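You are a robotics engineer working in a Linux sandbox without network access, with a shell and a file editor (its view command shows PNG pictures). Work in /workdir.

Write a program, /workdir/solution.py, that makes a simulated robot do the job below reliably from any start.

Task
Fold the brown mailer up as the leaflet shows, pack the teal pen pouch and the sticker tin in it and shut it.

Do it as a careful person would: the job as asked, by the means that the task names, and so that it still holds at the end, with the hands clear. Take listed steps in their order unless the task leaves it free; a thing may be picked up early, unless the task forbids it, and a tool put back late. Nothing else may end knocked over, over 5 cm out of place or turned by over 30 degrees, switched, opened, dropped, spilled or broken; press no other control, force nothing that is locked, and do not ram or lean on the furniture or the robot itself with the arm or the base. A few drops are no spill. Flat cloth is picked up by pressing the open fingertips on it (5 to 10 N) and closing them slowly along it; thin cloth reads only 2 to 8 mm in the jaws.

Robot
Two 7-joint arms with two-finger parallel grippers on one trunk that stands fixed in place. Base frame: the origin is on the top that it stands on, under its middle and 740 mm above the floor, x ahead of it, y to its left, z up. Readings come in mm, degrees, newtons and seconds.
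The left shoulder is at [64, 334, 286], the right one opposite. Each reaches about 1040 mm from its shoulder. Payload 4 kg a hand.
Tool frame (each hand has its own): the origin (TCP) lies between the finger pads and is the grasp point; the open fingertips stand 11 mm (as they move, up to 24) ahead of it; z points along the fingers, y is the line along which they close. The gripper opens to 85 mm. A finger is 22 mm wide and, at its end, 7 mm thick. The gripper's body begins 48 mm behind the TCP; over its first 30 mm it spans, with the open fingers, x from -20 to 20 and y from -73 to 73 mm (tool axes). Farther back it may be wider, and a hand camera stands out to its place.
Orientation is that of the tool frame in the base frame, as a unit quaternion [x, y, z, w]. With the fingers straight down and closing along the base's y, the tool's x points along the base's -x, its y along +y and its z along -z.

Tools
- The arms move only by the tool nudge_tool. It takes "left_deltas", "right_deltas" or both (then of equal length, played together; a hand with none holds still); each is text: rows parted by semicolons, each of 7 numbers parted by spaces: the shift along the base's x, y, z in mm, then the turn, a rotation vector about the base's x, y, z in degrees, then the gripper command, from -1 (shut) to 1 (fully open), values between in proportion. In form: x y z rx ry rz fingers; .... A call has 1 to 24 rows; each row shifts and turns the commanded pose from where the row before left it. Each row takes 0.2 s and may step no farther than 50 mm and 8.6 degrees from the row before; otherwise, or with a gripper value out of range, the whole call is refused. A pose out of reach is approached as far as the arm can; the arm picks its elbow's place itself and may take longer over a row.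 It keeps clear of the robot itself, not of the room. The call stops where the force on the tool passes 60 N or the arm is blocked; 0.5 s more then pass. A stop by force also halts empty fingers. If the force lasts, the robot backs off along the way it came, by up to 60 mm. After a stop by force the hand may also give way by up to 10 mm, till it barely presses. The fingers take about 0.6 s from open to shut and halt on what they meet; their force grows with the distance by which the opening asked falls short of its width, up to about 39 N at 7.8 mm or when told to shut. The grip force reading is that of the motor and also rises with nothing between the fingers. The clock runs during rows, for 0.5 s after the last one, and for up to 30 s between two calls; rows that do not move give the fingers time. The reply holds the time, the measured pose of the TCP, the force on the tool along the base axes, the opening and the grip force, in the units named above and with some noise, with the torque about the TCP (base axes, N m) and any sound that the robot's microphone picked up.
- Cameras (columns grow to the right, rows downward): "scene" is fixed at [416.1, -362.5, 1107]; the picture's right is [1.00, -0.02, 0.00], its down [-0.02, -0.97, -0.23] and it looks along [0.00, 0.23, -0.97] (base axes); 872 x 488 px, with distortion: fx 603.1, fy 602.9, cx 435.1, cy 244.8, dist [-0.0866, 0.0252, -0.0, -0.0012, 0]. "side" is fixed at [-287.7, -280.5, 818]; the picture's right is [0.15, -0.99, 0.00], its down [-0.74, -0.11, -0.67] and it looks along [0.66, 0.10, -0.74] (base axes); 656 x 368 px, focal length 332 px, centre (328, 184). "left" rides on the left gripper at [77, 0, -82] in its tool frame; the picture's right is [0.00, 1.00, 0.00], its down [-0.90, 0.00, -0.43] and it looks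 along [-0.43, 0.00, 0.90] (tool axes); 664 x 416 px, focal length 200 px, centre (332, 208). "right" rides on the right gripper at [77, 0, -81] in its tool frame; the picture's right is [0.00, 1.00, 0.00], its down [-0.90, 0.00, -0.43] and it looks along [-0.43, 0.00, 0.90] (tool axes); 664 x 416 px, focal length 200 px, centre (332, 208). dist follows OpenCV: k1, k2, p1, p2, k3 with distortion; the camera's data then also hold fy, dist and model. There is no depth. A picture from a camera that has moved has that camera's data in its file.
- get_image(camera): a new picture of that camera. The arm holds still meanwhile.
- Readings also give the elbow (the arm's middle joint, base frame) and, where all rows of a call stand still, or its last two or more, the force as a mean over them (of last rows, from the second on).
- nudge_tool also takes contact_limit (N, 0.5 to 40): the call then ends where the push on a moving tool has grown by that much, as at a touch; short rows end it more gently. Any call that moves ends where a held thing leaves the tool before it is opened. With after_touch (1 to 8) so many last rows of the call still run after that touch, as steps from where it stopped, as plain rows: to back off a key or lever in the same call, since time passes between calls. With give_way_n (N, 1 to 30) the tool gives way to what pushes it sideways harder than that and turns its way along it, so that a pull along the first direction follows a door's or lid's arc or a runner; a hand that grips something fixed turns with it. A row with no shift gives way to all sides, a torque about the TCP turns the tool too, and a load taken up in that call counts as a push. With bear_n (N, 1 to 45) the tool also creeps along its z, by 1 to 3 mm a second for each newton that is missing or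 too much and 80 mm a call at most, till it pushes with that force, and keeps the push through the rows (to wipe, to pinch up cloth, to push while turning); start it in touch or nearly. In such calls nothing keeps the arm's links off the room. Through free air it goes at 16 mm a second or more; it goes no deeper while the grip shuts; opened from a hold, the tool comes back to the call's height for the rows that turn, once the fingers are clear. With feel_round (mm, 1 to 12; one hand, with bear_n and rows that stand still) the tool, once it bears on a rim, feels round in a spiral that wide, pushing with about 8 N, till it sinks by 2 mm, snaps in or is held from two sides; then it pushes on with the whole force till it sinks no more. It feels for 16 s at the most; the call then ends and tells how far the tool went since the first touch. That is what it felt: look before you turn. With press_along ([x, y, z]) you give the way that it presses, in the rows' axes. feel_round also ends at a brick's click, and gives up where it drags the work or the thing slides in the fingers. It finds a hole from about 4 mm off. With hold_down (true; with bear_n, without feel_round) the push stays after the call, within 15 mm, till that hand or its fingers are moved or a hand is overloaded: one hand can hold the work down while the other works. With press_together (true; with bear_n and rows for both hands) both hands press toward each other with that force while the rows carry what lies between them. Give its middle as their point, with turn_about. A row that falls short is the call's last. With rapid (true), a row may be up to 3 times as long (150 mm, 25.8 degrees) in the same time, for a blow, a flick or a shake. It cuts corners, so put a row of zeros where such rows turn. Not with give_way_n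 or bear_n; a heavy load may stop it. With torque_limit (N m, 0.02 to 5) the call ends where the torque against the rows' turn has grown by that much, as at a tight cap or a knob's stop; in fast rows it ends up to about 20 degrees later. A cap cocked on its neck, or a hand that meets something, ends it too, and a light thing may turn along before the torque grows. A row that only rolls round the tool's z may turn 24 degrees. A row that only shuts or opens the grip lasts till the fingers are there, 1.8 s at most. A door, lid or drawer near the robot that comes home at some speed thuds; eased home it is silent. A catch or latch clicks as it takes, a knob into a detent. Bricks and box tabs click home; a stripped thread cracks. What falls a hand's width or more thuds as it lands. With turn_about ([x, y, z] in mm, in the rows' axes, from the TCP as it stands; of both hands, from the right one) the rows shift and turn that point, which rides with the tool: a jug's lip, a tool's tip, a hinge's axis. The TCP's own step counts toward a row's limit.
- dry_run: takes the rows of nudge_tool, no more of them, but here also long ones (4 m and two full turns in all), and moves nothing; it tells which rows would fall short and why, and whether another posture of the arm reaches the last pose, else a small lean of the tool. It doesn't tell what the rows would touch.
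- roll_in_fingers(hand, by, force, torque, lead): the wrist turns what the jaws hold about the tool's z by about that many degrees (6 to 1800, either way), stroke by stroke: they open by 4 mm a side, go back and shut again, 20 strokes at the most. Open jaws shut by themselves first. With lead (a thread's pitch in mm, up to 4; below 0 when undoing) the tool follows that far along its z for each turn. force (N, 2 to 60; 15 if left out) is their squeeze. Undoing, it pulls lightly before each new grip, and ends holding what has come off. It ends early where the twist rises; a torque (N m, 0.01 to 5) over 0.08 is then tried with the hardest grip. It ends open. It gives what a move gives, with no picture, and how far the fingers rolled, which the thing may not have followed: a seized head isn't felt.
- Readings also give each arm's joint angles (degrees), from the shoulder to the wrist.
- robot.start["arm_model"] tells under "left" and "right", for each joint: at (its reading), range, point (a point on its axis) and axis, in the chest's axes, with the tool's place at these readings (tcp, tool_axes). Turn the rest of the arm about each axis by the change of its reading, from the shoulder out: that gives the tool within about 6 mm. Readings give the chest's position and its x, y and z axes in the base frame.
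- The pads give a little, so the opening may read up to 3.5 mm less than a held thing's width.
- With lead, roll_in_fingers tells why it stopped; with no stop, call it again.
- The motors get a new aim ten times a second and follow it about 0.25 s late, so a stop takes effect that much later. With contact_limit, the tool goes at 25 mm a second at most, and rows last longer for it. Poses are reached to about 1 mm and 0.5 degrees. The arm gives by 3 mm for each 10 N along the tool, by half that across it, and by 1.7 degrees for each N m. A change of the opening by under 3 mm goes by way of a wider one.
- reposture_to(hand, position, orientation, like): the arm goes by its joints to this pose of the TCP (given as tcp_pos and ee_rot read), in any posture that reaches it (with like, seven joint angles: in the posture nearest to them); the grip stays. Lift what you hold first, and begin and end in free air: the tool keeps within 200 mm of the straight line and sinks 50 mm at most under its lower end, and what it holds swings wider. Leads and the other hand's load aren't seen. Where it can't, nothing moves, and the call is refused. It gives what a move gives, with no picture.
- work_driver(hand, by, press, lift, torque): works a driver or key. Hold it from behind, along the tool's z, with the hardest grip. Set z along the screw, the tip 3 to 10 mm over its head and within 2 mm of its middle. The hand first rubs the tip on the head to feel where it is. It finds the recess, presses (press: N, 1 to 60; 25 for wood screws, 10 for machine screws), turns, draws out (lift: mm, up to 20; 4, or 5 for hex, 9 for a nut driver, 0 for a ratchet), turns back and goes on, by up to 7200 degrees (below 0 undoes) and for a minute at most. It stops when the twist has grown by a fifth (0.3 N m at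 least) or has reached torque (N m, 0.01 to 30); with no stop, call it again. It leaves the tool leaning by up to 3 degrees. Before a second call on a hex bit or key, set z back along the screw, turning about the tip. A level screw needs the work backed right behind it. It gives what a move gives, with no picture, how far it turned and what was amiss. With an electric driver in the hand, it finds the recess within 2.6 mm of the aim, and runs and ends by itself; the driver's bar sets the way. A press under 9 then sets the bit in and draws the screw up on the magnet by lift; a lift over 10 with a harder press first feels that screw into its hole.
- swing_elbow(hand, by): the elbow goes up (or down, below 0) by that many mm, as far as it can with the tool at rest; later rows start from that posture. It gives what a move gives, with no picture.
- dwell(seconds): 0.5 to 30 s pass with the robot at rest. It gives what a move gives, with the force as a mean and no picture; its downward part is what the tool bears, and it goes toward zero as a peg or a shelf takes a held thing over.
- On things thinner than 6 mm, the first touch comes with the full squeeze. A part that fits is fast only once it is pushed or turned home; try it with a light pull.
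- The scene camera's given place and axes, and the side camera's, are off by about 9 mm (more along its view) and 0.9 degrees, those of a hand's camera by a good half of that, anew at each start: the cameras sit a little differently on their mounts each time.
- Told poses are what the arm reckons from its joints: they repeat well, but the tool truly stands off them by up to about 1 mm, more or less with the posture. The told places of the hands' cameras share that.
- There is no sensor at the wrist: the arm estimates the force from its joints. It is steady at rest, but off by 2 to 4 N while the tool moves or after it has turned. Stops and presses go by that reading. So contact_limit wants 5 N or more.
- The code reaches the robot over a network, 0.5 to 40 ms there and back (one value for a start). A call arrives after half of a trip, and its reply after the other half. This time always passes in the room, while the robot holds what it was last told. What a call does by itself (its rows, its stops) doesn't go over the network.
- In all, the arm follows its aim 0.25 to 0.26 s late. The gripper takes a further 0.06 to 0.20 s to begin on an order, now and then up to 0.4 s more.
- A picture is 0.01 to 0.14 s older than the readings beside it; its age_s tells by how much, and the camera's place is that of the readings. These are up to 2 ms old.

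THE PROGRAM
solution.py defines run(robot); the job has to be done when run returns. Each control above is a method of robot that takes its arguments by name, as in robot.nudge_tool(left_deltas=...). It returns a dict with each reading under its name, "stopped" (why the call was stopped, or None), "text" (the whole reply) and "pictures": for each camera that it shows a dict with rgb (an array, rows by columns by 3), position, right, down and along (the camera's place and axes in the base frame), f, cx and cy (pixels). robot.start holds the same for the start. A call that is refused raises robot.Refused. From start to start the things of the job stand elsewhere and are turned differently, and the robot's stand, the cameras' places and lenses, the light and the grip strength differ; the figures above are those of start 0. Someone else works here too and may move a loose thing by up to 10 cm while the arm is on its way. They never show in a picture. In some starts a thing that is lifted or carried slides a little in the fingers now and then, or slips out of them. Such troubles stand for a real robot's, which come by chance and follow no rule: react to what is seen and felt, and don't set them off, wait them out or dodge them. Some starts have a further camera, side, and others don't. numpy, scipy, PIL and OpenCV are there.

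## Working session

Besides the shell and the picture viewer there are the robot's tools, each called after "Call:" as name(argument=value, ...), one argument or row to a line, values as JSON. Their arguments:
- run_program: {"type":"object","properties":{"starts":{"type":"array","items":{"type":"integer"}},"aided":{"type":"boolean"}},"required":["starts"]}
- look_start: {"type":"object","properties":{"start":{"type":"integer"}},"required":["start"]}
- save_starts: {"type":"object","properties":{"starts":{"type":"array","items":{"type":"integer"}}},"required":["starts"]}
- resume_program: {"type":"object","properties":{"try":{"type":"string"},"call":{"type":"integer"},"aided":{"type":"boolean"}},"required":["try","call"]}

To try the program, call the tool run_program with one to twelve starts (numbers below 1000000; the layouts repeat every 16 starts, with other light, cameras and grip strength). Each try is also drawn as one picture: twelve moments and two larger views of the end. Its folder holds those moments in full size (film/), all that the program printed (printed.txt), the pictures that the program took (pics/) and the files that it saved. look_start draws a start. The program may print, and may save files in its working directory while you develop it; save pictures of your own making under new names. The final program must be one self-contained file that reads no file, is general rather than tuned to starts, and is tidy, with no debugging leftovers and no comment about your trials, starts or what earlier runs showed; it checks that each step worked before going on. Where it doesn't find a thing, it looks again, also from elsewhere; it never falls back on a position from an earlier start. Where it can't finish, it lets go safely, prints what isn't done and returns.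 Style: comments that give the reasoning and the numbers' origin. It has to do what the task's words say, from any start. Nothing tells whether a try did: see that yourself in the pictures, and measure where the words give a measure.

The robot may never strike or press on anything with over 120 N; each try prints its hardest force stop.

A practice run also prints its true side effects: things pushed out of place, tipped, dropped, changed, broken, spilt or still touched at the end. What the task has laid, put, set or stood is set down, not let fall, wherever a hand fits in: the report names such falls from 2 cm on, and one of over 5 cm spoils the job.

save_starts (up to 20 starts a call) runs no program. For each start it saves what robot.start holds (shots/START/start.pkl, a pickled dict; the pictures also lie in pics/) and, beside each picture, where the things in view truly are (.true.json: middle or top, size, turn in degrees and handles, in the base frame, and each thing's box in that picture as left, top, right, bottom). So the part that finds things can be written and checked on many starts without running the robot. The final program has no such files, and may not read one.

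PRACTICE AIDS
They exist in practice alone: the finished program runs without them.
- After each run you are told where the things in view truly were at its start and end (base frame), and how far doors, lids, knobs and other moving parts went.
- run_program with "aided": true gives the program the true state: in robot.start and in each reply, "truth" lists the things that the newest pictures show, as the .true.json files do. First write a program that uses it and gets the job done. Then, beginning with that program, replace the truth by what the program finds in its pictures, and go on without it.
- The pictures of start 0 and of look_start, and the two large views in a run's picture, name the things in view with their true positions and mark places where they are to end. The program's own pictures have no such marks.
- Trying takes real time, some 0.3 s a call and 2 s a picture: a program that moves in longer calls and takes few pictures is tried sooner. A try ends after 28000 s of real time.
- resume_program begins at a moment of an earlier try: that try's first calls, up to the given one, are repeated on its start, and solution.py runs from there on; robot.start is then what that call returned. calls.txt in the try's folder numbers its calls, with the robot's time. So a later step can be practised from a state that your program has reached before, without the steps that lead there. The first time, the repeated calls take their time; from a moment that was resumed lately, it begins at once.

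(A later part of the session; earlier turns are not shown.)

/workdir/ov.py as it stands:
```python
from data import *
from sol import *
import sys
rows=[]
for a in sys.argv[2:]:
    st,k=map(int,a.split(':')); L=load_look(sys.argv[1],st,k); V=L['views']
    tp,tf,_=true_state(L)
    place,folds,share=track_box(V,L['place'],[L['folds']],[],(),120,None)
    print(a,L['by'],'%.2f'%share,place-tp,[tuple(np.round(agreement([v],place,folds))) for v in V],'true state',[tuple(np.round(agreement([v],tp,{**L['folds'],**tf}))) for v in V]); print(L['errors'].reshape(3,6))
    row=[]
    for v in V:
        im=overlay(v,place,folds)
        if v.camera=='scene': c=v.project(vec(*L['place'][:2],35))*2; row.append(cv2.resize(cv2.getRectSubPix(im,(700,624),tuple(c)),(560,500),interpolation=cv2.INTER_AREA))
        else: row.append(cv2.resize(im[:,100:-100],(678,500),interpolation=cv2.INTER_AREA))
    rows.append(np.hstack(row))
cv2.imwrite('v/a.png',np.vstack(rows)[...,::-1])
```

Call:
run_program(
  starts=[305,313,317,212,319,322,320],
  aided=true,
)

```text
start 305: the program ran to its end; ended at 700 s after 429 calls; force stops 0; side effects: none; picture: runs/059_start305/film.png
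truly, at the start (base frame, mm): brown mailer middle [252.0, -183.0, 2.0], turned 125.0 degrees; teal pen pouch middle [182.0, -568.0, 11.0], turned -44.0 degrees; brown mailer inside top [249.0, -186.0, 3.0], turned 125.0 degrees; sticker tin middle [260.0, 86.0, 9.0], turned 59.0 degrees; brown mailer front wall middle [324.0, -133.0, 2.0], turned to 0.0 degrees (shut 90.0, open 0.0); brown mailer right front ear middle [255.0, -36.0, 2.0], turned to -0.0 degrees (shut 90.0, open 0.0); brown mailer left front ear middle [392.0, -233.0, 2.0], turned to -0.0 degrees (shut 90.0, open 0.0); brown mailer right outer wall middle [178.0, -77.0, 2.0], turned to -0.0 degrees (shut 90.0, open 0.0); brown mailer right wall top middle [158.0, -48.0, 2.0], turned to 0.0 degrees (shut 90.0, open 0.0); brown mailer right inner wall middle [139.0, -20.0, 2.0], turned to 0.0 degrees (shut 90.0, open 0.0); brown mailer left outer wall middle [326.0, -290.0, 2.0], turned to -0.0 degrees (shut 90.0, open 0.0); brown mailer back wall middle [180.0, -234.0, 2.0], turned to -0.0 degrees (shut 90.0, open 0.0); brown mailer left wall top middle [346.0, -319.0, 2.0], turned to -0.0 degrees (shut 90.0, open 0.0); brown mailer right back ear middle [113.0, -134.0, 2.0], turned to 0.0 degrees (shut 90.0, open 0.0); brown mailer left inner wall middle [366.0, -347.0, 2.0], turned to -0.0 degrees (shut 90.0, open 0.0); brown mailer left back ear middle [249.0, -331.0, 2.0], turned to 0.0 degrees (shut 90.0, open 0.0)
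truly, at the end (base frame, mm): brown mailer middle [333.0, -141.0, 2.0], turned 104.0 degrees; teal pen pouch middle [336.0, -139.0, 14.0], turned -166.0 degrees; brown mailer inside top [329.0, -142.0, 3.0], turned 104.0 degrees; sticker tin middle [339.0, -140.0, 34.0], turned -120.0 degrees; brown mailer left wall top middle [357.0, -234.0, 64.0], turned to 93.7 degrees (shut 90.0, open 0.0); brown mailer right wall top middle [310.0, -49.0, 64.0], turned to 91.5 degrees (shut 90.0, open 0.0); brown mailer left lid wing middle [349.0, -227.0, 41.0], turned to 89.0 degrees (shut 90.0, open 0.0); brown mailer right lid wing middle [306.0, -58.0, 41.0], turned to 89.0 degrees (shut 90.0, open 0.0); brown mailer left outer wall middle [357.0, -237.0, 33.0], turned to 89.5 degrees (shut 90.0, open 0.0); brown mailer left inner wall middle [356.0, -230.0, 33.0], turned to 85.7 degrees (shut 90.0, open 0.0); brown mailer right outer wall middle [309.0, -46.0, 33.0], turned to 89.5 degrees (shut 90.0, open 0.0); brown mailer left back ear middle [324.0, -242.0, 33.0], turned to 89.5 degrees (shut 90.0, open 0.0); brown mailer right inner wall middle [311.0, -53.0, 33.0], turned to 87.8 degrees (shut 90.0, open 0.0); brown mailer left front ear middle [389.0, -225.0, 33.0], turned to 89.5 degrees (shut 90.0, open 0.0); brown mailer right front ear middle [342.0, -41.0, 33.0], turned to 89.5 degrees (shut 90.0, open 0.0); brown mailer right back ear middle [277.0, -57.0, 33.0], turned to 89.5 degrees (shut 90.0, open 0.0)
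truly, parts that move: brown mailer front wall turns from 90 (shut) to 0 (open) degrees: 0 at the start, -0.1 to 147 on the way, 86.7 at the end; brown mailer right front ear turns from 90 (shut) to 0 (open) degrees: -0 at the start, -27.9 to 150.4 on the way, 89.5 at the end; brown mailer left front ear turns from 90 (shut) to 0 (open) degrees: -0 at the start, -27.9 to 150.3 on the way, 89.5 at the end; brown mailer right outer wall turns from 90 (shut) to 0 (open) degrees: -0 at the start, -0 to 90.4 on the way, 89.5 at the end; brown mailer right wall top turns from 90 (shut) to 0 (open) degrees: 0 at the start, 0 to 99.3 on the way, 91.5 at the end; brown mailer right inner wall turns from 90 (shut) to 0 (open) degrees: 0 at the start, 0 to 108.1 on the way, 87.8 at the end; brown mailer left outer wall turns from 90 (shut) to 0 (open) degrees: -0 at the start, -0 to 90.3 on the way, 89.5 at the end; brown mailer back wall turns from 90 (shut) to 0 (open) degrees: -0 at the start, -0 to 87.5 on the way, 85.8 at the end
DONE 698.6

start 313: the program ran to its end; ended at 684 s after 413 calls; force stops 0; side effects: none; picture: runs/059_start313/film.png
truly, at the start (base frame, mm): brown mailer middle [217.0, -244.0, 2.0], turned 80.0 degrees; teal pen pouch middle [206.0, -594.0, 11.0], turned -146.0 degrees; brown mailer inside top [213.0, -244.0, 3.0], turned 80.0 degrees; sticker tin middle [109.0, 46.0, 9.0], turned -131.0 degrees; brown mailer right front ear middle [323.0, -141.0, 2.0], turned to -0.0 degrees (shut 90.0, open 0.0); brown mailer right inner wall middle [252.0, -48.0, 2.0], turned to 0.0 degrees (shut 90.0, open 0.0); brown mailer right wall top middle [246.0, -82.0, 2.0], turned to 0.0 degrees (shut 90.0, open 0.0);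 brown mailer right outer wall middle [239.0, -116.0, 2.0], turned to -0.0 degrees (shut 90.0, open 0.0); brown mailer front wall middle [303.0, -260.0, 2.0], turned to 0.0 degrees (shut 90.0, open 0.0); brown mailer right back ear middle [152.0, -111.0, 2.0], turned to 0.0 degrees (shut 90.0, open 0.0); brown mailer left inner wall middle [182.0, -440.0, 2.0], turned to 0.0 degrees (shut 90.0, open 0.0); brown mailer back wall middle [130.0, -229.0, 2.0], turned to -0.0 degrees (shut 90.0, open 0.0); brown mailer left wall top middle [188.0, -407.0, 2.0], turned to 0.0 degrees (shut 90.0, open 0.0); brown mailer right lid wing middle [64.0, -105.0, 2.0], turned to 0.0 degrees (shut 90.0, open 0.0); brown mailer left outer wall middle [194.0, -372.0, 2.0], turned to -0.0 degrees (shut 90.0, open 0.0); brown mailer left front ear middle [281.0, -378.0, 2.0], turned to -0.0 degrees (shut 90.0, open 0.0)
truly, at the end (base frame, mm): brown mailer middle [323.0, -140.0, 2.0], turned 102.0 degrees; teal pen pouch middle [330.0, -138.0, 14.0], turned 13.0 degrees; brown mailer inside top [320.0, -140.0, 3.0], turned 102.0 degrees; sticker tin middle [332.0, -135.0, 34.0], turned -108.0 degrees; brown mailer right wall top middle [303.0, -47.0, 64.0], turned to 91.1 degrees (shut 90.0, open 0.0); brown mailer left wall top middle [344.0, -233.0, 64.0], turned to 92.3 degrees (shut 90.0, open 0.0); brown mailer right lid wing middle [299.0, -56.0, 42.0], turned to 88.9 degrees (shut 90.0, open 0.0); brown mailer left lid wing middle [336.0, -226.0, 42.0], turned to 88.9 degrees (shut 90.0, open 0.0); brown mailer right outer wall middle [302.0, -43.0, 33.0], turned to 89.5 degrees (shut 90.0, open 0.0); brown mailer left outer wall middle [344.0, -236.0, 33.0], turned to 89.5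 degrees (shut 90.0, open 0.0); brown mailer right inner wall middle [304.0, -50.0, 33.0], turned to 88.2 degrees (shut 90.0, open 0.0); brown mailer left inner wall middle [343.0, -229.0, 33.0], turned to 87.1 degrees (shut 90.0, open 0.0); brown mailer right front ear middle [337.0, -39.0, 34.0], turned to 89.4 degrees (shut 90.0, open 0.0); brown mailer left front ear middle [377.0, -225.0, 34.0], turned to 89.4 degrees (shut 90.0, open 0.0); brown mailer right back ear middle [270.0, -54.0, 34.0], turned to 89.5 degrees (shut 90.0, open 0.0); brown mailer left back ear middle [311.0, -240.0, 34.0], turned to 89.5 degrees (shut 90.0, open 0.0)
truly, parts that move: brown mailer right front ear turns from 90 (shut) to 0 (open) degrees: -0 at the start, -37.5 to 149.1 on the way, 89.4 at the end; brown mailer right inner wall turns from 90 (shut) to 0 (open) degrees: 0 at the start, 0 to 108.5 on the way, 88.2 at the end; brown mailer right wall top turns from 90 (shut) to 0 (open) degrees: 0 at the start, 0 to 99.5 on the way, 91.1 at the end; brown mailer right outer wall turns from 90 (shut) to 0 (open) degrees: -0 at the start, -0 to 90.4 on the way, 89.5 at the end; brown mailer front wall turns from 90 (shut) to 0 (open) degrees: 0 at the start, -0.2 to 149.2 on the way, 84.6 at the end; brown mailer right back ear turns from 90 (shut) to 0 (open) degrees: 0 at the start, 0 to 169.8 on the way, 89.5 at the end; brown mailer left inner wall turns from 90 (shut) to 0 (open) degrees: 0 at the start, -0.6 to 109.5 on the way, 87.1 at the end; brown mailer back wall turns from 90 (shut) to 0 (open) degrees: -0 at the start, -0 to 88.4 on the way, 85.3 at the end
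DONE 683.2

start 317: the program ran to its end; ended at 664 s after 411 calls; force stops 0; side effects: none; picture: runs/059_start317/film.png
truly, at the start (base frame, mm): brown mailer middle [232.0, -146.0, 2.0], turned 102.0 degrees; teal pen pouch middle [177.0, -606.0, 11.0], turned -32.0 degrees; brown mailer inside top [228.0, -147.0, 3.0], turned 102.0 degrees; sticker tin middle [120.0, 110.0, 9.0], turned 75.0 degrees; brown mailer right front ear middle [292.0, -11.0, 2.0], turned to -0.0 degrees (shut 90.0, open 0.0); brown mailer front wall middle [318.0, -128.0, 2.0], turned to 0.0 degrees (shut 90.0, open 0.0); brown mailer right outer wall middle [205.0, -19.0, 2.0], turned to -0.0 degrees (shut 90.0, open 0.0); brown mailer right wall top middle [198.0, 15.0, 2.0], turned to 0.0 degrees (shut 90.0, open 0.0); brown mailer right inner wall middle [190.0, 48.0, 2.0], turned to 0.0 degrees (shut 90.0, open 0.0); brown mailer left front ear middle [342.0, -246.0, 2.0], turned to -0.0 degrees (shut 90.0, open 0.0); brown mailer right back ear middle [122.0, -47.0, 2.0], turned to 0.0 degrees (shut 90.0, open 0.0); brown mailer back wall middle [146.0, -165.0, 2.0], turned to -0.0 degrees (shut 90.0, open 0.0); brown mailer left outer wall middle [259.0, -274.0, 2.0], turned to -0.0 degrees (shut 90.0, open 0.0); brown mailer left wall top middle [266.0, -308.0, 2.0], turned to 0.0 degrees (shut 90.0, open 0.0); brown mailer left back ear middle [172.0, -282.0, 2.0], turned to 0.0 degrees (shut 90.0, open 0.0); brown mailer left inner wall middle [273.0, -341.0, 2.0], turned to 0.0 degrees (shut 90.0, open 0.0)
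truly, at the end (base frame, mm): brown mailer middle [338.0, -162.0, 2.0], turned 103.0 degrees; teal pen pouch middle [343.0, -163.0, 14.0], turned 12.0 degrees; brown mailer inside top [334.0, -163.0, 3.0], turned 103.0 degrees; sticker tin middle [343.0, -162.0, 34.0], turned 163.0 degrees; brown mailer right wall top middle [317.0, -69.0, 64.0], turned to 91.2 degrees (shut 90.0, open 0.0); brown mailer left wall top middle [359.0, -255.0, 64.0], turned to 92.5 degrees (shut 90.0, open 0.0); brown mailer right lid wing middle [315.0, -77.0, 42.0], turned to 88.9 degrees (shut 90.0, open 0.0); brown mailer left lid wing middle [354.0, -248.0, 42.0], turned to 88.9 degrees (shut 90.0, open 0.0); brown mailer left outer wall middle [360.0, -258.0, 33.0], turned to 89.5 degrees (shut 90.0, open 0.0); brown mailer right outer wall middle [316.0, -66.0, 33.0], turned to 89.5 degrees (shut 90.0, open 0.0); brown mailer right inner wall middle [318.0, -73.0, 33.0], turned to 88.2 degrees (shut 90.0, open 0.0); brown mailer left inner wall middle [358.0, -251.0, 33.0], turned to 86.8 degrees (shut 90.0, open 0.0); brown mailer right back ear middle [285.0, -76.0, 33.0], turned to 89.5 degrees (shut 90.0, open 0.0); brown mailer left front ear middle [390.0, -248.0, 32.0], turned to 89.5 degrees (shut 90.0, open 0.0); brown mailer left back ear middle [327.0, -262.0, 33.0], turned to 89.5 degrees (shut 90.0, open 0.0); brown mailer right front ear middle [349.0, -62.0, 32.0], turned to 89.5 degrees (shut 90.0, open 0.0)
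truly, parts that move: brown mailer right front ear turns from 90 (shut) to 0 (open) degrees: -0 at the start, -27.9 to 150.1 on the way, 89.5 at the end; brown mailer front wall turns from 90 (shut) to 0 (open) degrees: 0 at the start, -0.7 to 146.9 on the way, 88.7 at the end; brown mailer right outer wall turns from 90 (shut) to 0 (open) degrees: -0 at the start, -0 to 90.4 on the way, 89.5 at the end; brown mailer right wall top turns from 90 (shut) to 0 (open) degrees: 0 at the start, 0 to 99.4 on the way, 91.2 at the end; brown mailer right inner wall turns from 90 (shut) to 0 (open) degrees: 0 at the start, 0 to 107.3 on the way, 88.2 at the end; brown mailer left front ear turns from 90 (shut) to 0 (open) degrees: -0 at the start, -27.9 to 150.3 on the way, 89.5 at the end; brown mailer right back ear turns from 90 (shut) to 0 (open) degrees: 0 at the start, -0.1 to 170.4 on the way, 89.5 at the end; brown mailer back wall turns from 90 (shut) to 0 (open) degrees: -0 at the start, -0 to 88 on the way, 87.2 at the end
287 pen pouch: it does not sit well in the fingers
DONE 662.7

start 212: the program ran to its end; ended at 720 s after 451 calls; force stops 0; side effects: none; picture: runs/059_start212/film.png
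truly, at the start (base frame, mm): brown mailer middle [227.0, -31.0, 2.0], turned 73.0 degrees; teal pen pouch middle [267.0, -419.0, 11.0], turned 74.0 degrees; brown mailer inside top [224.0, -30.0, 3.0], turned 73.0 degrees; sticker tin middle [101.0, 224.0, 9.0], turned -22.0 degrees; brown mailer right front ear middle [345.0, 59.0, 2.0], turned to -0.0 degrees (shut 90.0, open 0.0); brown mailer left front ear middle [275.0, -171.0, 2.0], turned to -0.0 degrees (shut 90.0, open 0.0); brown mailer left inner wall middle [170.0, -222.0, 2.0], turned to 0.0 degrees (shut 90.0, open 0.0); brown mailer left wall top middle [180.0, -189.0, 2.0], turned to 0.0 degrees (shut 90.0, open 0.0); brown mailer front wall middle [311.0, -57.0, 2.0], turned to 0.0 degrees (shut 90.0, open 0.0); brown mailer left outer wall middle [190.0, -156.0, 2.0], turned to -0.0 degrees (shut 90.0, open 0.0); brown mailer right inner wall middle [285.0, 159.0, 2.0], turned to 0.0 degrees (shut 90.0, open 0.0); brown mailer right wall top middle [275.0, 127.0, 2.0], turned to 0.0 degrees (shut 90.0, open 0.0); brown mailer right outer wall middle [265.0, 93.0, 2.0], turned to -0.0 degrees (shut 90.0, open 0.0)
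truly, at the end (base frame, mm): brown mailer middle [313.0, -144.0, 2.0], turned 102.0 degrees; teal pen pouch middle [322.0, -145.0, 14.0], turned -169.0 degrees; brown mailer inside top [309.0, -145.0, 3.0], turned 102.0 degrees; brown mailer right wall top middle [293.0, -51.0, 65.0], turned to 91.0 degrees (shut 90.0, open 0.0); brown mailer left wall top middle [333.0, -237.0, 64.0], turned to 91.9 degrees (shut 90.0, open 0.0); brown mailer right lid wing middle [292.0, -59.0, 41.0], turned to 89.0 degrees (shut 90.0, open 0.0); brown mailer left lid wing middle [328.0, -230.0, 41.0], turned to 89.0 degrees (shut 90.0, open 0.0); brown mailer right outer wall middle [293.0, -48.0, 33.0], turned to 89.6 degrees (shut 90.0, open 0.0); brown mailer left outer wall middle [334.0, -240.0, 33.0], turned to 89.6 degrees (shut 90.0, open 0.0); brown mailer right inner wall middle [294.0, -55.0, 33.0], turned to 88.3 degrees (shut 90.0, open 0.0); brown mailer right front ear middle [324.0, -44.0, 32.0], turned to 89.5 degrees (shut 90.0, open 0.0); brown mailer left inner wall middle [332.0, -233.0, 33.0], turned to 87.4 degrees (shut 90.0, open 0.0); brown mailer left front ear middle [364.0, -230.0, 32.0], turned to 89.5 degrees (shut 90.0, open 0.0); brown mailer right back ear middle [261.0, -58.0, 33.0], turned to 89.5 degrees (shut 90.0, open 0.0); brown mailer left back ear middle [301.0, -244.0, 33.0], turned to 89.5 degrees (shut 90.0, open 0.0); brown mailer lid middle [310.0, -145.0, 65.0], turned to 91.9 degrees (shut 90.0, open 0.0)
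truly, parts that move: brown mailer right front ear turns from 90 (shut) to 0 (open) degrees: -0 at the start, -34.1 to 150.9 on the way, 89.5 at the end; brown mailer left front ear turns from 90 (shut) to 0 (open) degrees: -0 at the start, -34.1 to 149.5 on the way, 89.5 at the end; brown mailer left inner wall turns from 90 (shut) to 0 (open) degrees: 0 at the start, 0 to 109.7 on the way, 87.4 at the end; brown mailer left wall top turns from 90 (shut) to 0 (open) degrees: 0 at the start, 0 to 94 on the way, 91.9 at the end; brown mailer front wall turns from 90 (shut) to 0 (open) degrees: 0 at the start, 0 to 148.4 on the way, 89.8 at the end; brown mailer left outer wall turns from 90 (shut) to 0 (open) degrees: -0 at the start, -0 to 90.3 on the way, 89.6 at the end; brown mailer right inner wall turns from 90 (shut) to 0 (open) degrees: 0 at the start, 0 to 108.5 on the way, 88.3 at the end; brown mailer right wall top turns from 90 (shut) to 0 (open) degrees: 0 at the start, 0 to 99.3 on the way, 91 at the end
13 pen pouch: it does not sit well in the fingers
DONE 719.0

start 319: the program ran to its end; ended at 697 s after 428 calls; force stops 0; side effects: none; picture: runs/059_start319/film.png
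truly, at the start (base frame, mm): brown mailer middle [253.0, 16.0, 2.0], turned 121.0 degrees; teal pen pouch middle [186.0, -298.0, 11.0], turned 10.0 degrees; brown mailer inside top [250.0, 13.0, 3.0], turned 121.0 degrees; sticker tin middle [270.0, 236.0, 9.0], turned 99.0 degrees; brown mailer front wall middle [328.0, 61.0, 2.0], turned to 0.0 degrees (shut 90.0, open 0.0); brown mailer right front ear middle [265.0, 163.0, 2.0], turned to -0.0 degrees (shut 90.0, open 0.0); brown mailer left front ear middle [389.0, -42.0, 2.0], turned to -0.0 degrees (shut 90.0, open 0.0); brown mailer left inner wall middle [356.0, -155.0, 2.0], turned to 0.0 degrees (shut 90.0, open 0.0); brown mailer left wall top middle [338.0, -126.0, 2.0], turned to 0.0 degrees (shut 90.0, open 0.0); brown mailer left outer wall middle [320.0, -96.0, 2.0], turned to -0.0 degrees (shut 90.0, open 0.0); brown mailer right outer wall middle [186.0, 127.0, 2.0], turned to -0.0 degrees (shut 90.0, open 0.0); brown mailer right wall top middle [168.0, 157.0, 2.0], turned to 0.0 degrees (shut 90.0, open 0.0); brown mailer left back ear middle [241.0, -132.0, 2.0], turned to 0.0 degrees (shut 90.0, open 0.0); brown mailer right inner wall middle [150.0, 186.0, 2.0], turned to 0.0 degrees (shut 90.0, open 0.0); brown mailer back wall middle [178.0, -30.0, 2.0], turned to -0.0 degrees (shut 90.0, open 0.0); brown mailer right back ear middle [117.0, 73.0, 2.0], turned to 0.0 degrees (shut 90.0, open 0.0)
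truly, at the end (base frame, mm): brown mailer middle [323.0, -141.0, 2.0], turned 101.0 degrees; teal pen pouch middle [332.0, -141.0, 14.0], turned 12.0 degrees; brown mailer inside top [319.0, -142.0, 3.0], turned 101.0 degrees; sticker tin middle [331.0, -140.0, 34.0], turned 140.0 degrees; brown mailer left wall top middle [342.0, -234.0, 64.0], turned to 92.6 degrees (shut 90.0, open 0.0); brown mailer right wall top middle [305.0, -47.0, 64.0], turned to 91.1 degrees (shut 90.0, open 0.0); brown mailer left lid wing middle [338.0, -227.0, 42.0], turned to 88.9 degrees (shut 90.0, open 0.0); brown mailer right lid wing middle [304.0, -56.0, 42.0], turned to 88.9 degrees (shut 90.0, open 0.0); brown mailer left outer wall middle [343.0, -237.0, 33.0], turned to 89.6 degrees (shut 90.0, open 0.0); brown mailer right outer wall middle [304.0, -44.0, 33.0], turned to 89.5 degrees (shut 90.0, open 0.0); brown mailer left inner wall middle [341.0, -230.0, 33.0], turned to 86.7 degrees (shut 90.0, open 0.0); brown mailer right inner wall middle [306.0, -51.0, 33.0], turned to 88.3 degrees (shut 90.0, open 0.0); brown mailer left back ear middle [310.0, -240.0, 32.0], turned to 89.5 degrees (shut 90.0, open 0.0); brown mailer left front ear middle [374.0, -228.0, 32.0], turned to 89.5 degrees (shut 90.0, open 0.0); brown mailer right front ear middle [337.0, -41.0, 32.0], turned to 89.5 degrees (shut 90.0, open 0.0); brown mailer right back ear middle [273.0, -54.0, 32.0], turned to 89.5 degrees (shut 90.0, open 0.0)
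truly, parts that move: brown mailer front wall turns from 90 (shut) to 0 (open) degrees: 0 at the start, 0 to 150.4 on the way, 88.2 at the end; brown mailer right front ear turns from 90 (shut) to 0 (open) degrees: -0 at the start, -42.4 to 150.5 on the way, 89.5 at the end; brown mailer left front ear turns from 90 (shut) to 0 (open) degrees: -0 at the start, -42.4 to 149.6 on the way, 89.5 at the end; brown mailer left inner wall turns from 90 (shut) to 0 (open) degrees: 0 at the start, 0 to 109.5 on the way, 86.7 at the end; brown mailer left wall top turns from 90 (shut) to 0 (open) degrees: 0 at the start, 0 to 94.2 on the way, 92.6 at the end; brown mailer left outer wall turns from 90 (shut) to 0 (open) degrees: -0 at the start, -0 to 90.1 on the way, 89.6 at the end; brown mailer right outer wall turns from 90 (shut) to 0 (open) degrees: -0 at the start, -0 to 90.4 on the way, 89.5 at the end; brown mailer right wall top turns from 90 (shut) to 0 (open) degrees: 0 at the start, 0 to 99.2 on the way, 91.1 at the end
DONE 696.3

start 322: the program ran to its end; ended at 733 s after 465 calls; force stops 0; side effects: none; picture: runs/059_start322/film.png
truly, at the start (base frame, mm): brown mailer middle [248.0, 216.0, 2.0], turned 168.0 degrees; teal pen pouch middle [652.0, 155.0, 11.0], turned -116.0 degrees; brown mailer inside top [247.0, 213.0, 3.0], turned 168.0 degrees; sticker tin middle [17.0, 133.0, 9.0], turned 137.0 degrees; brown mailer left inner wall middle [442.0, 174.0, 2.0], turned to 0.0 degrees (shut 90.0, open 0.0); brown mailer left wall top middle [409.0, 181.0, 2.0], turned to 0.0 degrees (shut 90.0, open 0.0); brown mailer left back ear middle [347.0, 106.0, 2.0], turned to 0.0 degrees (shut 90.0, open 0.0); brown mailer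 left outer wall middle [375.0, 188.0, 2.0], turned to -0.0 degrees (shut 90.0, open 0.0); brown mailer left lid wing middle [318.0, 22.0, 2.0], turned to 0.0 degrees (shut 90.0, open 0.0); brown mailer left front ear middle [384.0, 275.0, 2.0], turned to -0.0 degrees (shut 90.0, open 0.0); brown mailer back wall middle [229.0, 130.0, 2.0], turned to -0.0 degrees (shut 90.0, open 0.0); mailer leaflet middle [304.0, -178.0, 133.0], turned -180.0 degrees; brown mailer lid middle [210.0, 46.0, 2.0], turned to -0.0 degrees (shut 90.0, open 0.0); brown mailer front wall middle [267.0, 302.0, 2.0], turned to 0.0 degrees (shut 90.0, open 0.0); brown mailer tuck flap middle [193.0, -35.0, 2.0], turned to -0.0 degrees (shut 90.0, open 0.0); brown mailer right back ear middle [112.0, 158.0, 2.0], turned to 0.0 degrees (shut 90.0, open 0.0)
truly, at the end (base frame, mm): brown mailer middle [320.0, 163.0, 2.0], turned 81.0 degrees; teal pen pouch middle [320.0, 164.0, 14.0], turned -10.0 degrees; brown mailer inside top [316.0, 164.0, 3.0], turned 81.0 degrees; sticker tin middle [317.0, 165.0, 34.0], turned -14.0 degrees; brown mailer left wall top middle [305.0, 69.0, 65.0], turned to 90.2 degrees (shut 90.0, open 0.0); brown mailer left front ear middle [336.0, 64.0, 32.0], turned to 89.5 degrees (shut 90.0, open 0.0); brown mailer left inner wall middle [306.0, 73.0, 34.0], turned to 89.1 degrees (shut 90.0, open 0.0); brown mailer left outer wall middle [304.0, 66.0, 33.0], turned to 89.5 degrees (shut 90.0, open 0.0); brown mailer tuck flap middle [265.0, 172.0, 197.0], turned to 39.1 degrees (shut 90.0, open 0.0); brown mailer left lid wing middle [236.0, 65.0, 119.0], turned to 0.1 degrees (shut 90.0, open 0.0); brown mailer left back ear middle [271.0, 75.0, 34.0], turned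 to 89.5 degrees (shut 90.0, open 0.0); brown mailer front wall middle [376.0, 154.0, 33.0], turned to 89.8 degrees (shut 90.0, open 0.0); brown mailer lid middle [254.0, 174.0, 119.0], turned to 0.8 degrees (shut 90.0, open 0.0); brown mailer back wall middle [261.0, 173.0, 33.0], turned to 84.4 degrees (shut 90.0, open 0.0); brown mailer right lid wing middle [271.0, 283.0, 119.0], turned to 0.3 degrees (shut 90.0, open 0.0); brown mailer right wall top middle [335.0, 257.0, 64.0], turned to 92.6 degrees (shut 90.0, open 0.0)
truly, parts that move: brown mailer left inner wall turns from 90 (shut) to 0 (open) degrees: 0 at the start, -0.4 to 107.7 on the way, 89.1 at the end; brown mailer left wall top turns from 90 (shut) to 0 (open) degrees: 0 at the start, 0 to 95.4 on the way, 90.2 at the end; brown mailer left back ear turns from 90 (shut) to 0 (open) degrees: 0 at the start, 0 to 171.1 on the way, 89.5 at the end; brown mailer left outer wall turns from 90 (shut) to 0 (open) degrees: -0 at the start, -0.1 to 90.4 on the way, 89.5 at the end; brown mailer left lid wing turns from 90 (shut) to 0 (open) degrees: 0 at the start, 0 to 0.1 on the way, 0.1 at the end; brown mailer left front ear turns from 90 (shut) to 0 (open) degrees: -0 at the start, -36.7 to 149.9 on the way, 89.5 at the end; brown mailer back wall turns from 90 (shut) to 0 (open) degrees: -0 at the start, -0 to 87 on the way, 84.4 at the end; brown mailer lid turns from 90 (shut) to 0 (open) degrees: -0 at the start, -1.4 to 3.1 on the way, 0.8 at the end
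20 sticker tin: it does not sit well in the fingers
21 fold the front wall: it slipped out of the fingers
FAIL crease the tuck flap 465 SystemError('third try')

start 320: the program ran to its end; ended at 779 s after 480 calls; force stops 0; side effects: none; picture: runs/059_start320/film.png
truly, at the start (base frame, mm): brown mailer middle [431.0, -230.0, 2.0], turned -29.0 degrees; teal pen pouch middle [18.0, -120.0, 11.0], turned 90.0 degrees; brown mailer inside top [433.0, -227.0, 3.0], turned -29.0 degrees; sticker tin middle [822.0, -46.0, 9.0], turned 119.0 degrees; brown mailer tuck flap middle [557.0, -6.0, 2.0], turned to -0.0 degrees (shut 90.0, open 0.0); mailer leaflet middle [440.0, 177.0, 133.0], turned -12.0 degrees; brown mailer lid middle [516.0, -78.0, 2.0], turned to -0.0 degrees (shut 90.0, open 0.0); brown mailer left lid wing middle [420.0, -24.0, 2.0], turned to 0.0 degrees (shut 90.0, open 0.0); brown mailer right lid wing middle [613.0, -132.0, 2.0], turned to 0.0 degrees (shut 90.0, open 0.0); brown mailer back wall middle [474.0, -154.0, 2.0], turned to -0.0 degrees (shut 90.0, open 0.0); brown mailer right front ear middle [493.0, -365.0, 2.0], turned to -0.0 degrees (shut 90.0, open 0.0); brown mailer left back ear middle [369.0, -96.0, 2.0], turned to 0.0 degrees (shut 90.0, open 0.0); brown mailer right back ear middle [578.0, -214.0, 2.0], turned to 0.0 degrees (shut 90.0, open 0.0); brown mailer front wall middle [388.0, -307.0, 2.0], turned to 0.0 degrees (shut 90.0, open 0.0); brown mailer right outer wall middle [544.0, -294.0, 2.0], turned to -0.0 degrees (shut 90.0, open 0.0); brown mailer right wall top middle [575.0, -311.0, 2.0], turned to 0.0 degrees (shut 90.0, open 0.0)
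truly, at the end (base frame, mm): brown mailer middle [339.0, -159.0, 2.0], turned 103.0 degrees; teal pen pouch middle [350.0, -160.0, 14.0], turned -167.0 degrees; brown mailer inside top [336.0, -160.0, 3.0], turned 103.0 degrees; sticker tin middle [350.0, -156.0, 34.0], turned -48.0 degrees; brown mailer left wall top middle [361.0, -252.0, 64.0], turned to 92.3 degrees (shut 90.0, open 0.0); brown mailer right wall top middle [318.0, -67.0, 65.0], turned to 90.8 degrees (shut 90.0, open 0.0); brown mailer left lid wing middle [354.0, -246.0, 42.0], turned to 88.9 degrees (shut 90.0, open 0.0); brown mailer right lid wing middle [314.0, -76.0, 42.0], turned to 88.9 degrees (shut 90.0, open 0.0); brown mailer left outer wall middle [362.0, -255.0, 33.0], turned to 89.5 degrees (shut 90.0, open 0.0); brown mailer right outer wall middle [317.0, -63.0, 33.0], turned to 89.5 degrees (shut 90.0, open 0.0); brown mailer left inner wall middle [360.0, -248.0, 33.0], turned to 87.0 degrees (shut 90.0, open 0.0); brown mailer right inner wall middle [319.0, -70.0, 33.0], turned to 88.6 degrees (shut 90.0, open 0.0); brown mailer right front ear middle [350.0, -59.0, 33.0], turned to 89.5 degrees (shut 90.0, open 0.0); brown mailer left front ear middle [394.0, -244.0, 33.0], turned to 89.5 degrees (shut 90.0, open 0.0); brown mailer left back ear middle [328.0, -260.0, 34.0], turned to 89.5 degrees (shut 90.0, open 0.0); brown mailer right back ear middle [285.0, -74.0, 34.0], turned to 89.5 degrees (shut 90.0, open 0.0)
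truly, parts that move: brown mailer tuck flap turns from 90 (shut) to 0 (open) degrees: -0 at the start, -0.6 to 116.3 on the way, 84.8 at the end; brown mailer lid turns from 90 (shut) to 0 (open) degrees: -0 at the start, -1.6 to 93.8 on the way, 93.8 at the end; brown mailer left lid wing turns from 90 (shut) to 0 (open) degrees: 0 at the start, 0 to 95.8 on the way, 88.9 at the end; brown mailer right lid wing turns from 90 (shut) to 0 (open) degrees: 0 at the start, 0 to 96.2 on the way, 88.9 at the end; brown mailer back wall turns from 90 (shut) to 0 (open) degrees: -0 at the start, -0 to 87 on the way, 85.5 at the end; brown mailer right front ear turns from 90 (shut) to 0 (open) degrees: -0 at the start, -29.7 to 150.1 on the way, 89.5 at the end; brown mailer left back ear turns from 90 (shut) to 0 (open) degrees: 0 at the start, 0 to 170.1 on the way, 89.5 at the end; brown mailer right back ear turns from 90 (shut) to 0 (open) degrees: 0 at the start, -0.1 to 170 on the way, 89.5 at the end
DONE 778.1
```

```bash
cd /workdir; ./lo 059 322 | cut -c1-420; W=130 ./lg 059 322 14 24; grep -c . runs/059_start322/log.txt; grep -n "LOOK" runs/059_start322/log.txt | tail -6 | cut -c1-130
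```

```text
#### 322
3 front wall:
    TRANSFER r tin 0.8 1 y-10 lean30 [ 16 135 270] [570 -50 150]
    TROUBLE sticker tin: it does not sit well in the fingers
    TROUBLE fold the front wall: it slipped out of the fingers
34 front wall:
    TRANSFER r tin 0.8 1 y-10 lean30 [ 18 153 290] [570 -50 150] L10 front=12(12); L11 front=89(89) fe+=-18(-19) fe-=-18(-19);
104 left back ear: L13 be+=13(14); L14 be+=86(85);
127 right back ear: L16 be-=11(17); L17 be-=87(87);
150 front ears: L21 fe+=90(90) fe-=90(90);
188 raise the back wall: L23 back=87(87) be-=91(87); L24 mv8 i+=-0(10); L25 mv16 t+=50(32) i+=19(54) fe-=90(100) be-=96(106); {267 click, click} L26 o+=90(90) t+=95(90) i+=85(90) be-=87(101);
270 right side: L27 be+=90(90); L29 i-=-0(10); L30 t-=48(46) i-=16(18); {304 row 1 (right hand): the held thing left the tool; the comman} {306 row 1 (right hand): the held thing left the tool; the comman} {313 row 1 (right hand): the held thing left the tool; the comman} L31 o-=90(90) t-=93(90) i-=86(90);
322 pack the pen pouch:
    TRANSFER pouch 0 1 y0 lean0 [650 156 65] [322 161 170]
370 pack the sticker tin:
    TRANSFER r tin 0 -1 y0 lean0 [572 -50 90] [318 161 80] L42 back=85(96); L44 back=85(99); L45 back=85(101);
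398 crease the tuck flap: L46 back=85(98); L47 back=85(97) tuck=38(3);
424 crease the tuck flap: L48 back=85(96) tuck=38(3); L49 back=84(97) tuck=39(3);
443 crease the tuck flap: L50 back=84(96) tuck=39(3); L51 back=84(97) tuck=39(1);
462 crease the tuck flap:
14 56s place_elbow>reposture reposture_to l[212 131 84] F[-1 -1 0] w70 r[-233 437 380] F[3 -0 7] w0
18 58s transfer>pick l*[211 131 14] F[-2 -1 2] w70 r[-233 437 380] F[4 0 7] w0
19 60s transfer>pick l*[208 131 10] F[-1 -2 1] w50 r[-233 437 380] F[3 0 7] w0
20 61s transfer>pick l*[208 130 23] F[-1 -1 -1] w40 r[-232 437 380] F[3 1 7] w0
TROUBLE sticker tin: it does not sit well in the fingers
21 63s travel>go_to l*[207 130 22] F[-1 -0 2] w0 r[-232 437 380] F[3 1 7] w0
TROUBLE fold the front wall: it slipped out of the fingers
22 65s recover>let_go l*[208 130 22] F[-1 -1 2] w24 r*[-232 437 380] F[3 0 6] w24
23 66s recover>let_go l*[242 138 82] F[-1 -0 -0] w24 r*[-232 437 450] F[4 -1 4] w24
24 70s travel>go_to l[242 138 82] F[-0 -1 -1] w24 r*[-232 437 380] F[2 -1 5] w0
400
339:LOOK 46 [320 161  80] moved 1 err [-0.3  0.4  0.3] back=85(98)
351:LOOK 47 [320 162  81] moved 1 err [ 0.  -0.2 -0.2] back=85(97) tuck=38(3)
356:LOOK 48 [319 162  81] moved 1 err [-0.2  0.1 -0.2] back=85(96) tuck=38(3)
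368:LOOK 49 [319 162  81] moved 1 err [-0.5  0.3 -0. ] back=84(97) tuck=39(3)
373:LOOK 50 [319 162  81] moved 0 err [-0.3  0.3 -0.1] back=84(96) tuck=39(3)
385:LOOK 51 [320 164  81] moved 2 err [-0.2  0.5  0.1] back=84(97) tuck=39(1)
```

```bash
cd /workdir && python3 ov.py 059 322:42 322:46 | sed 's/np.float64//g' | grep -v "^ *\[" 
```

```text
322:42 confirm>measure>measure 0.60 [-0.2  0.1  0.2] [((0.0), (0.0)), ((113.0), (164.0)), ((108.0), (184.0))] true state [((0.0), (7.0)), ((97.0), (159.0)), ((90.0), (135.0))]
322:46 confirm>measure>measure 0.52 [-0.3  0.3  0.2] [((97.0), (179.0)), ((72.0), (163.0)), ((130.0), (214.0))] true state [((126.0), (171.0)), ((160.0), (218.0)), ((142.0), (252.0))]
```

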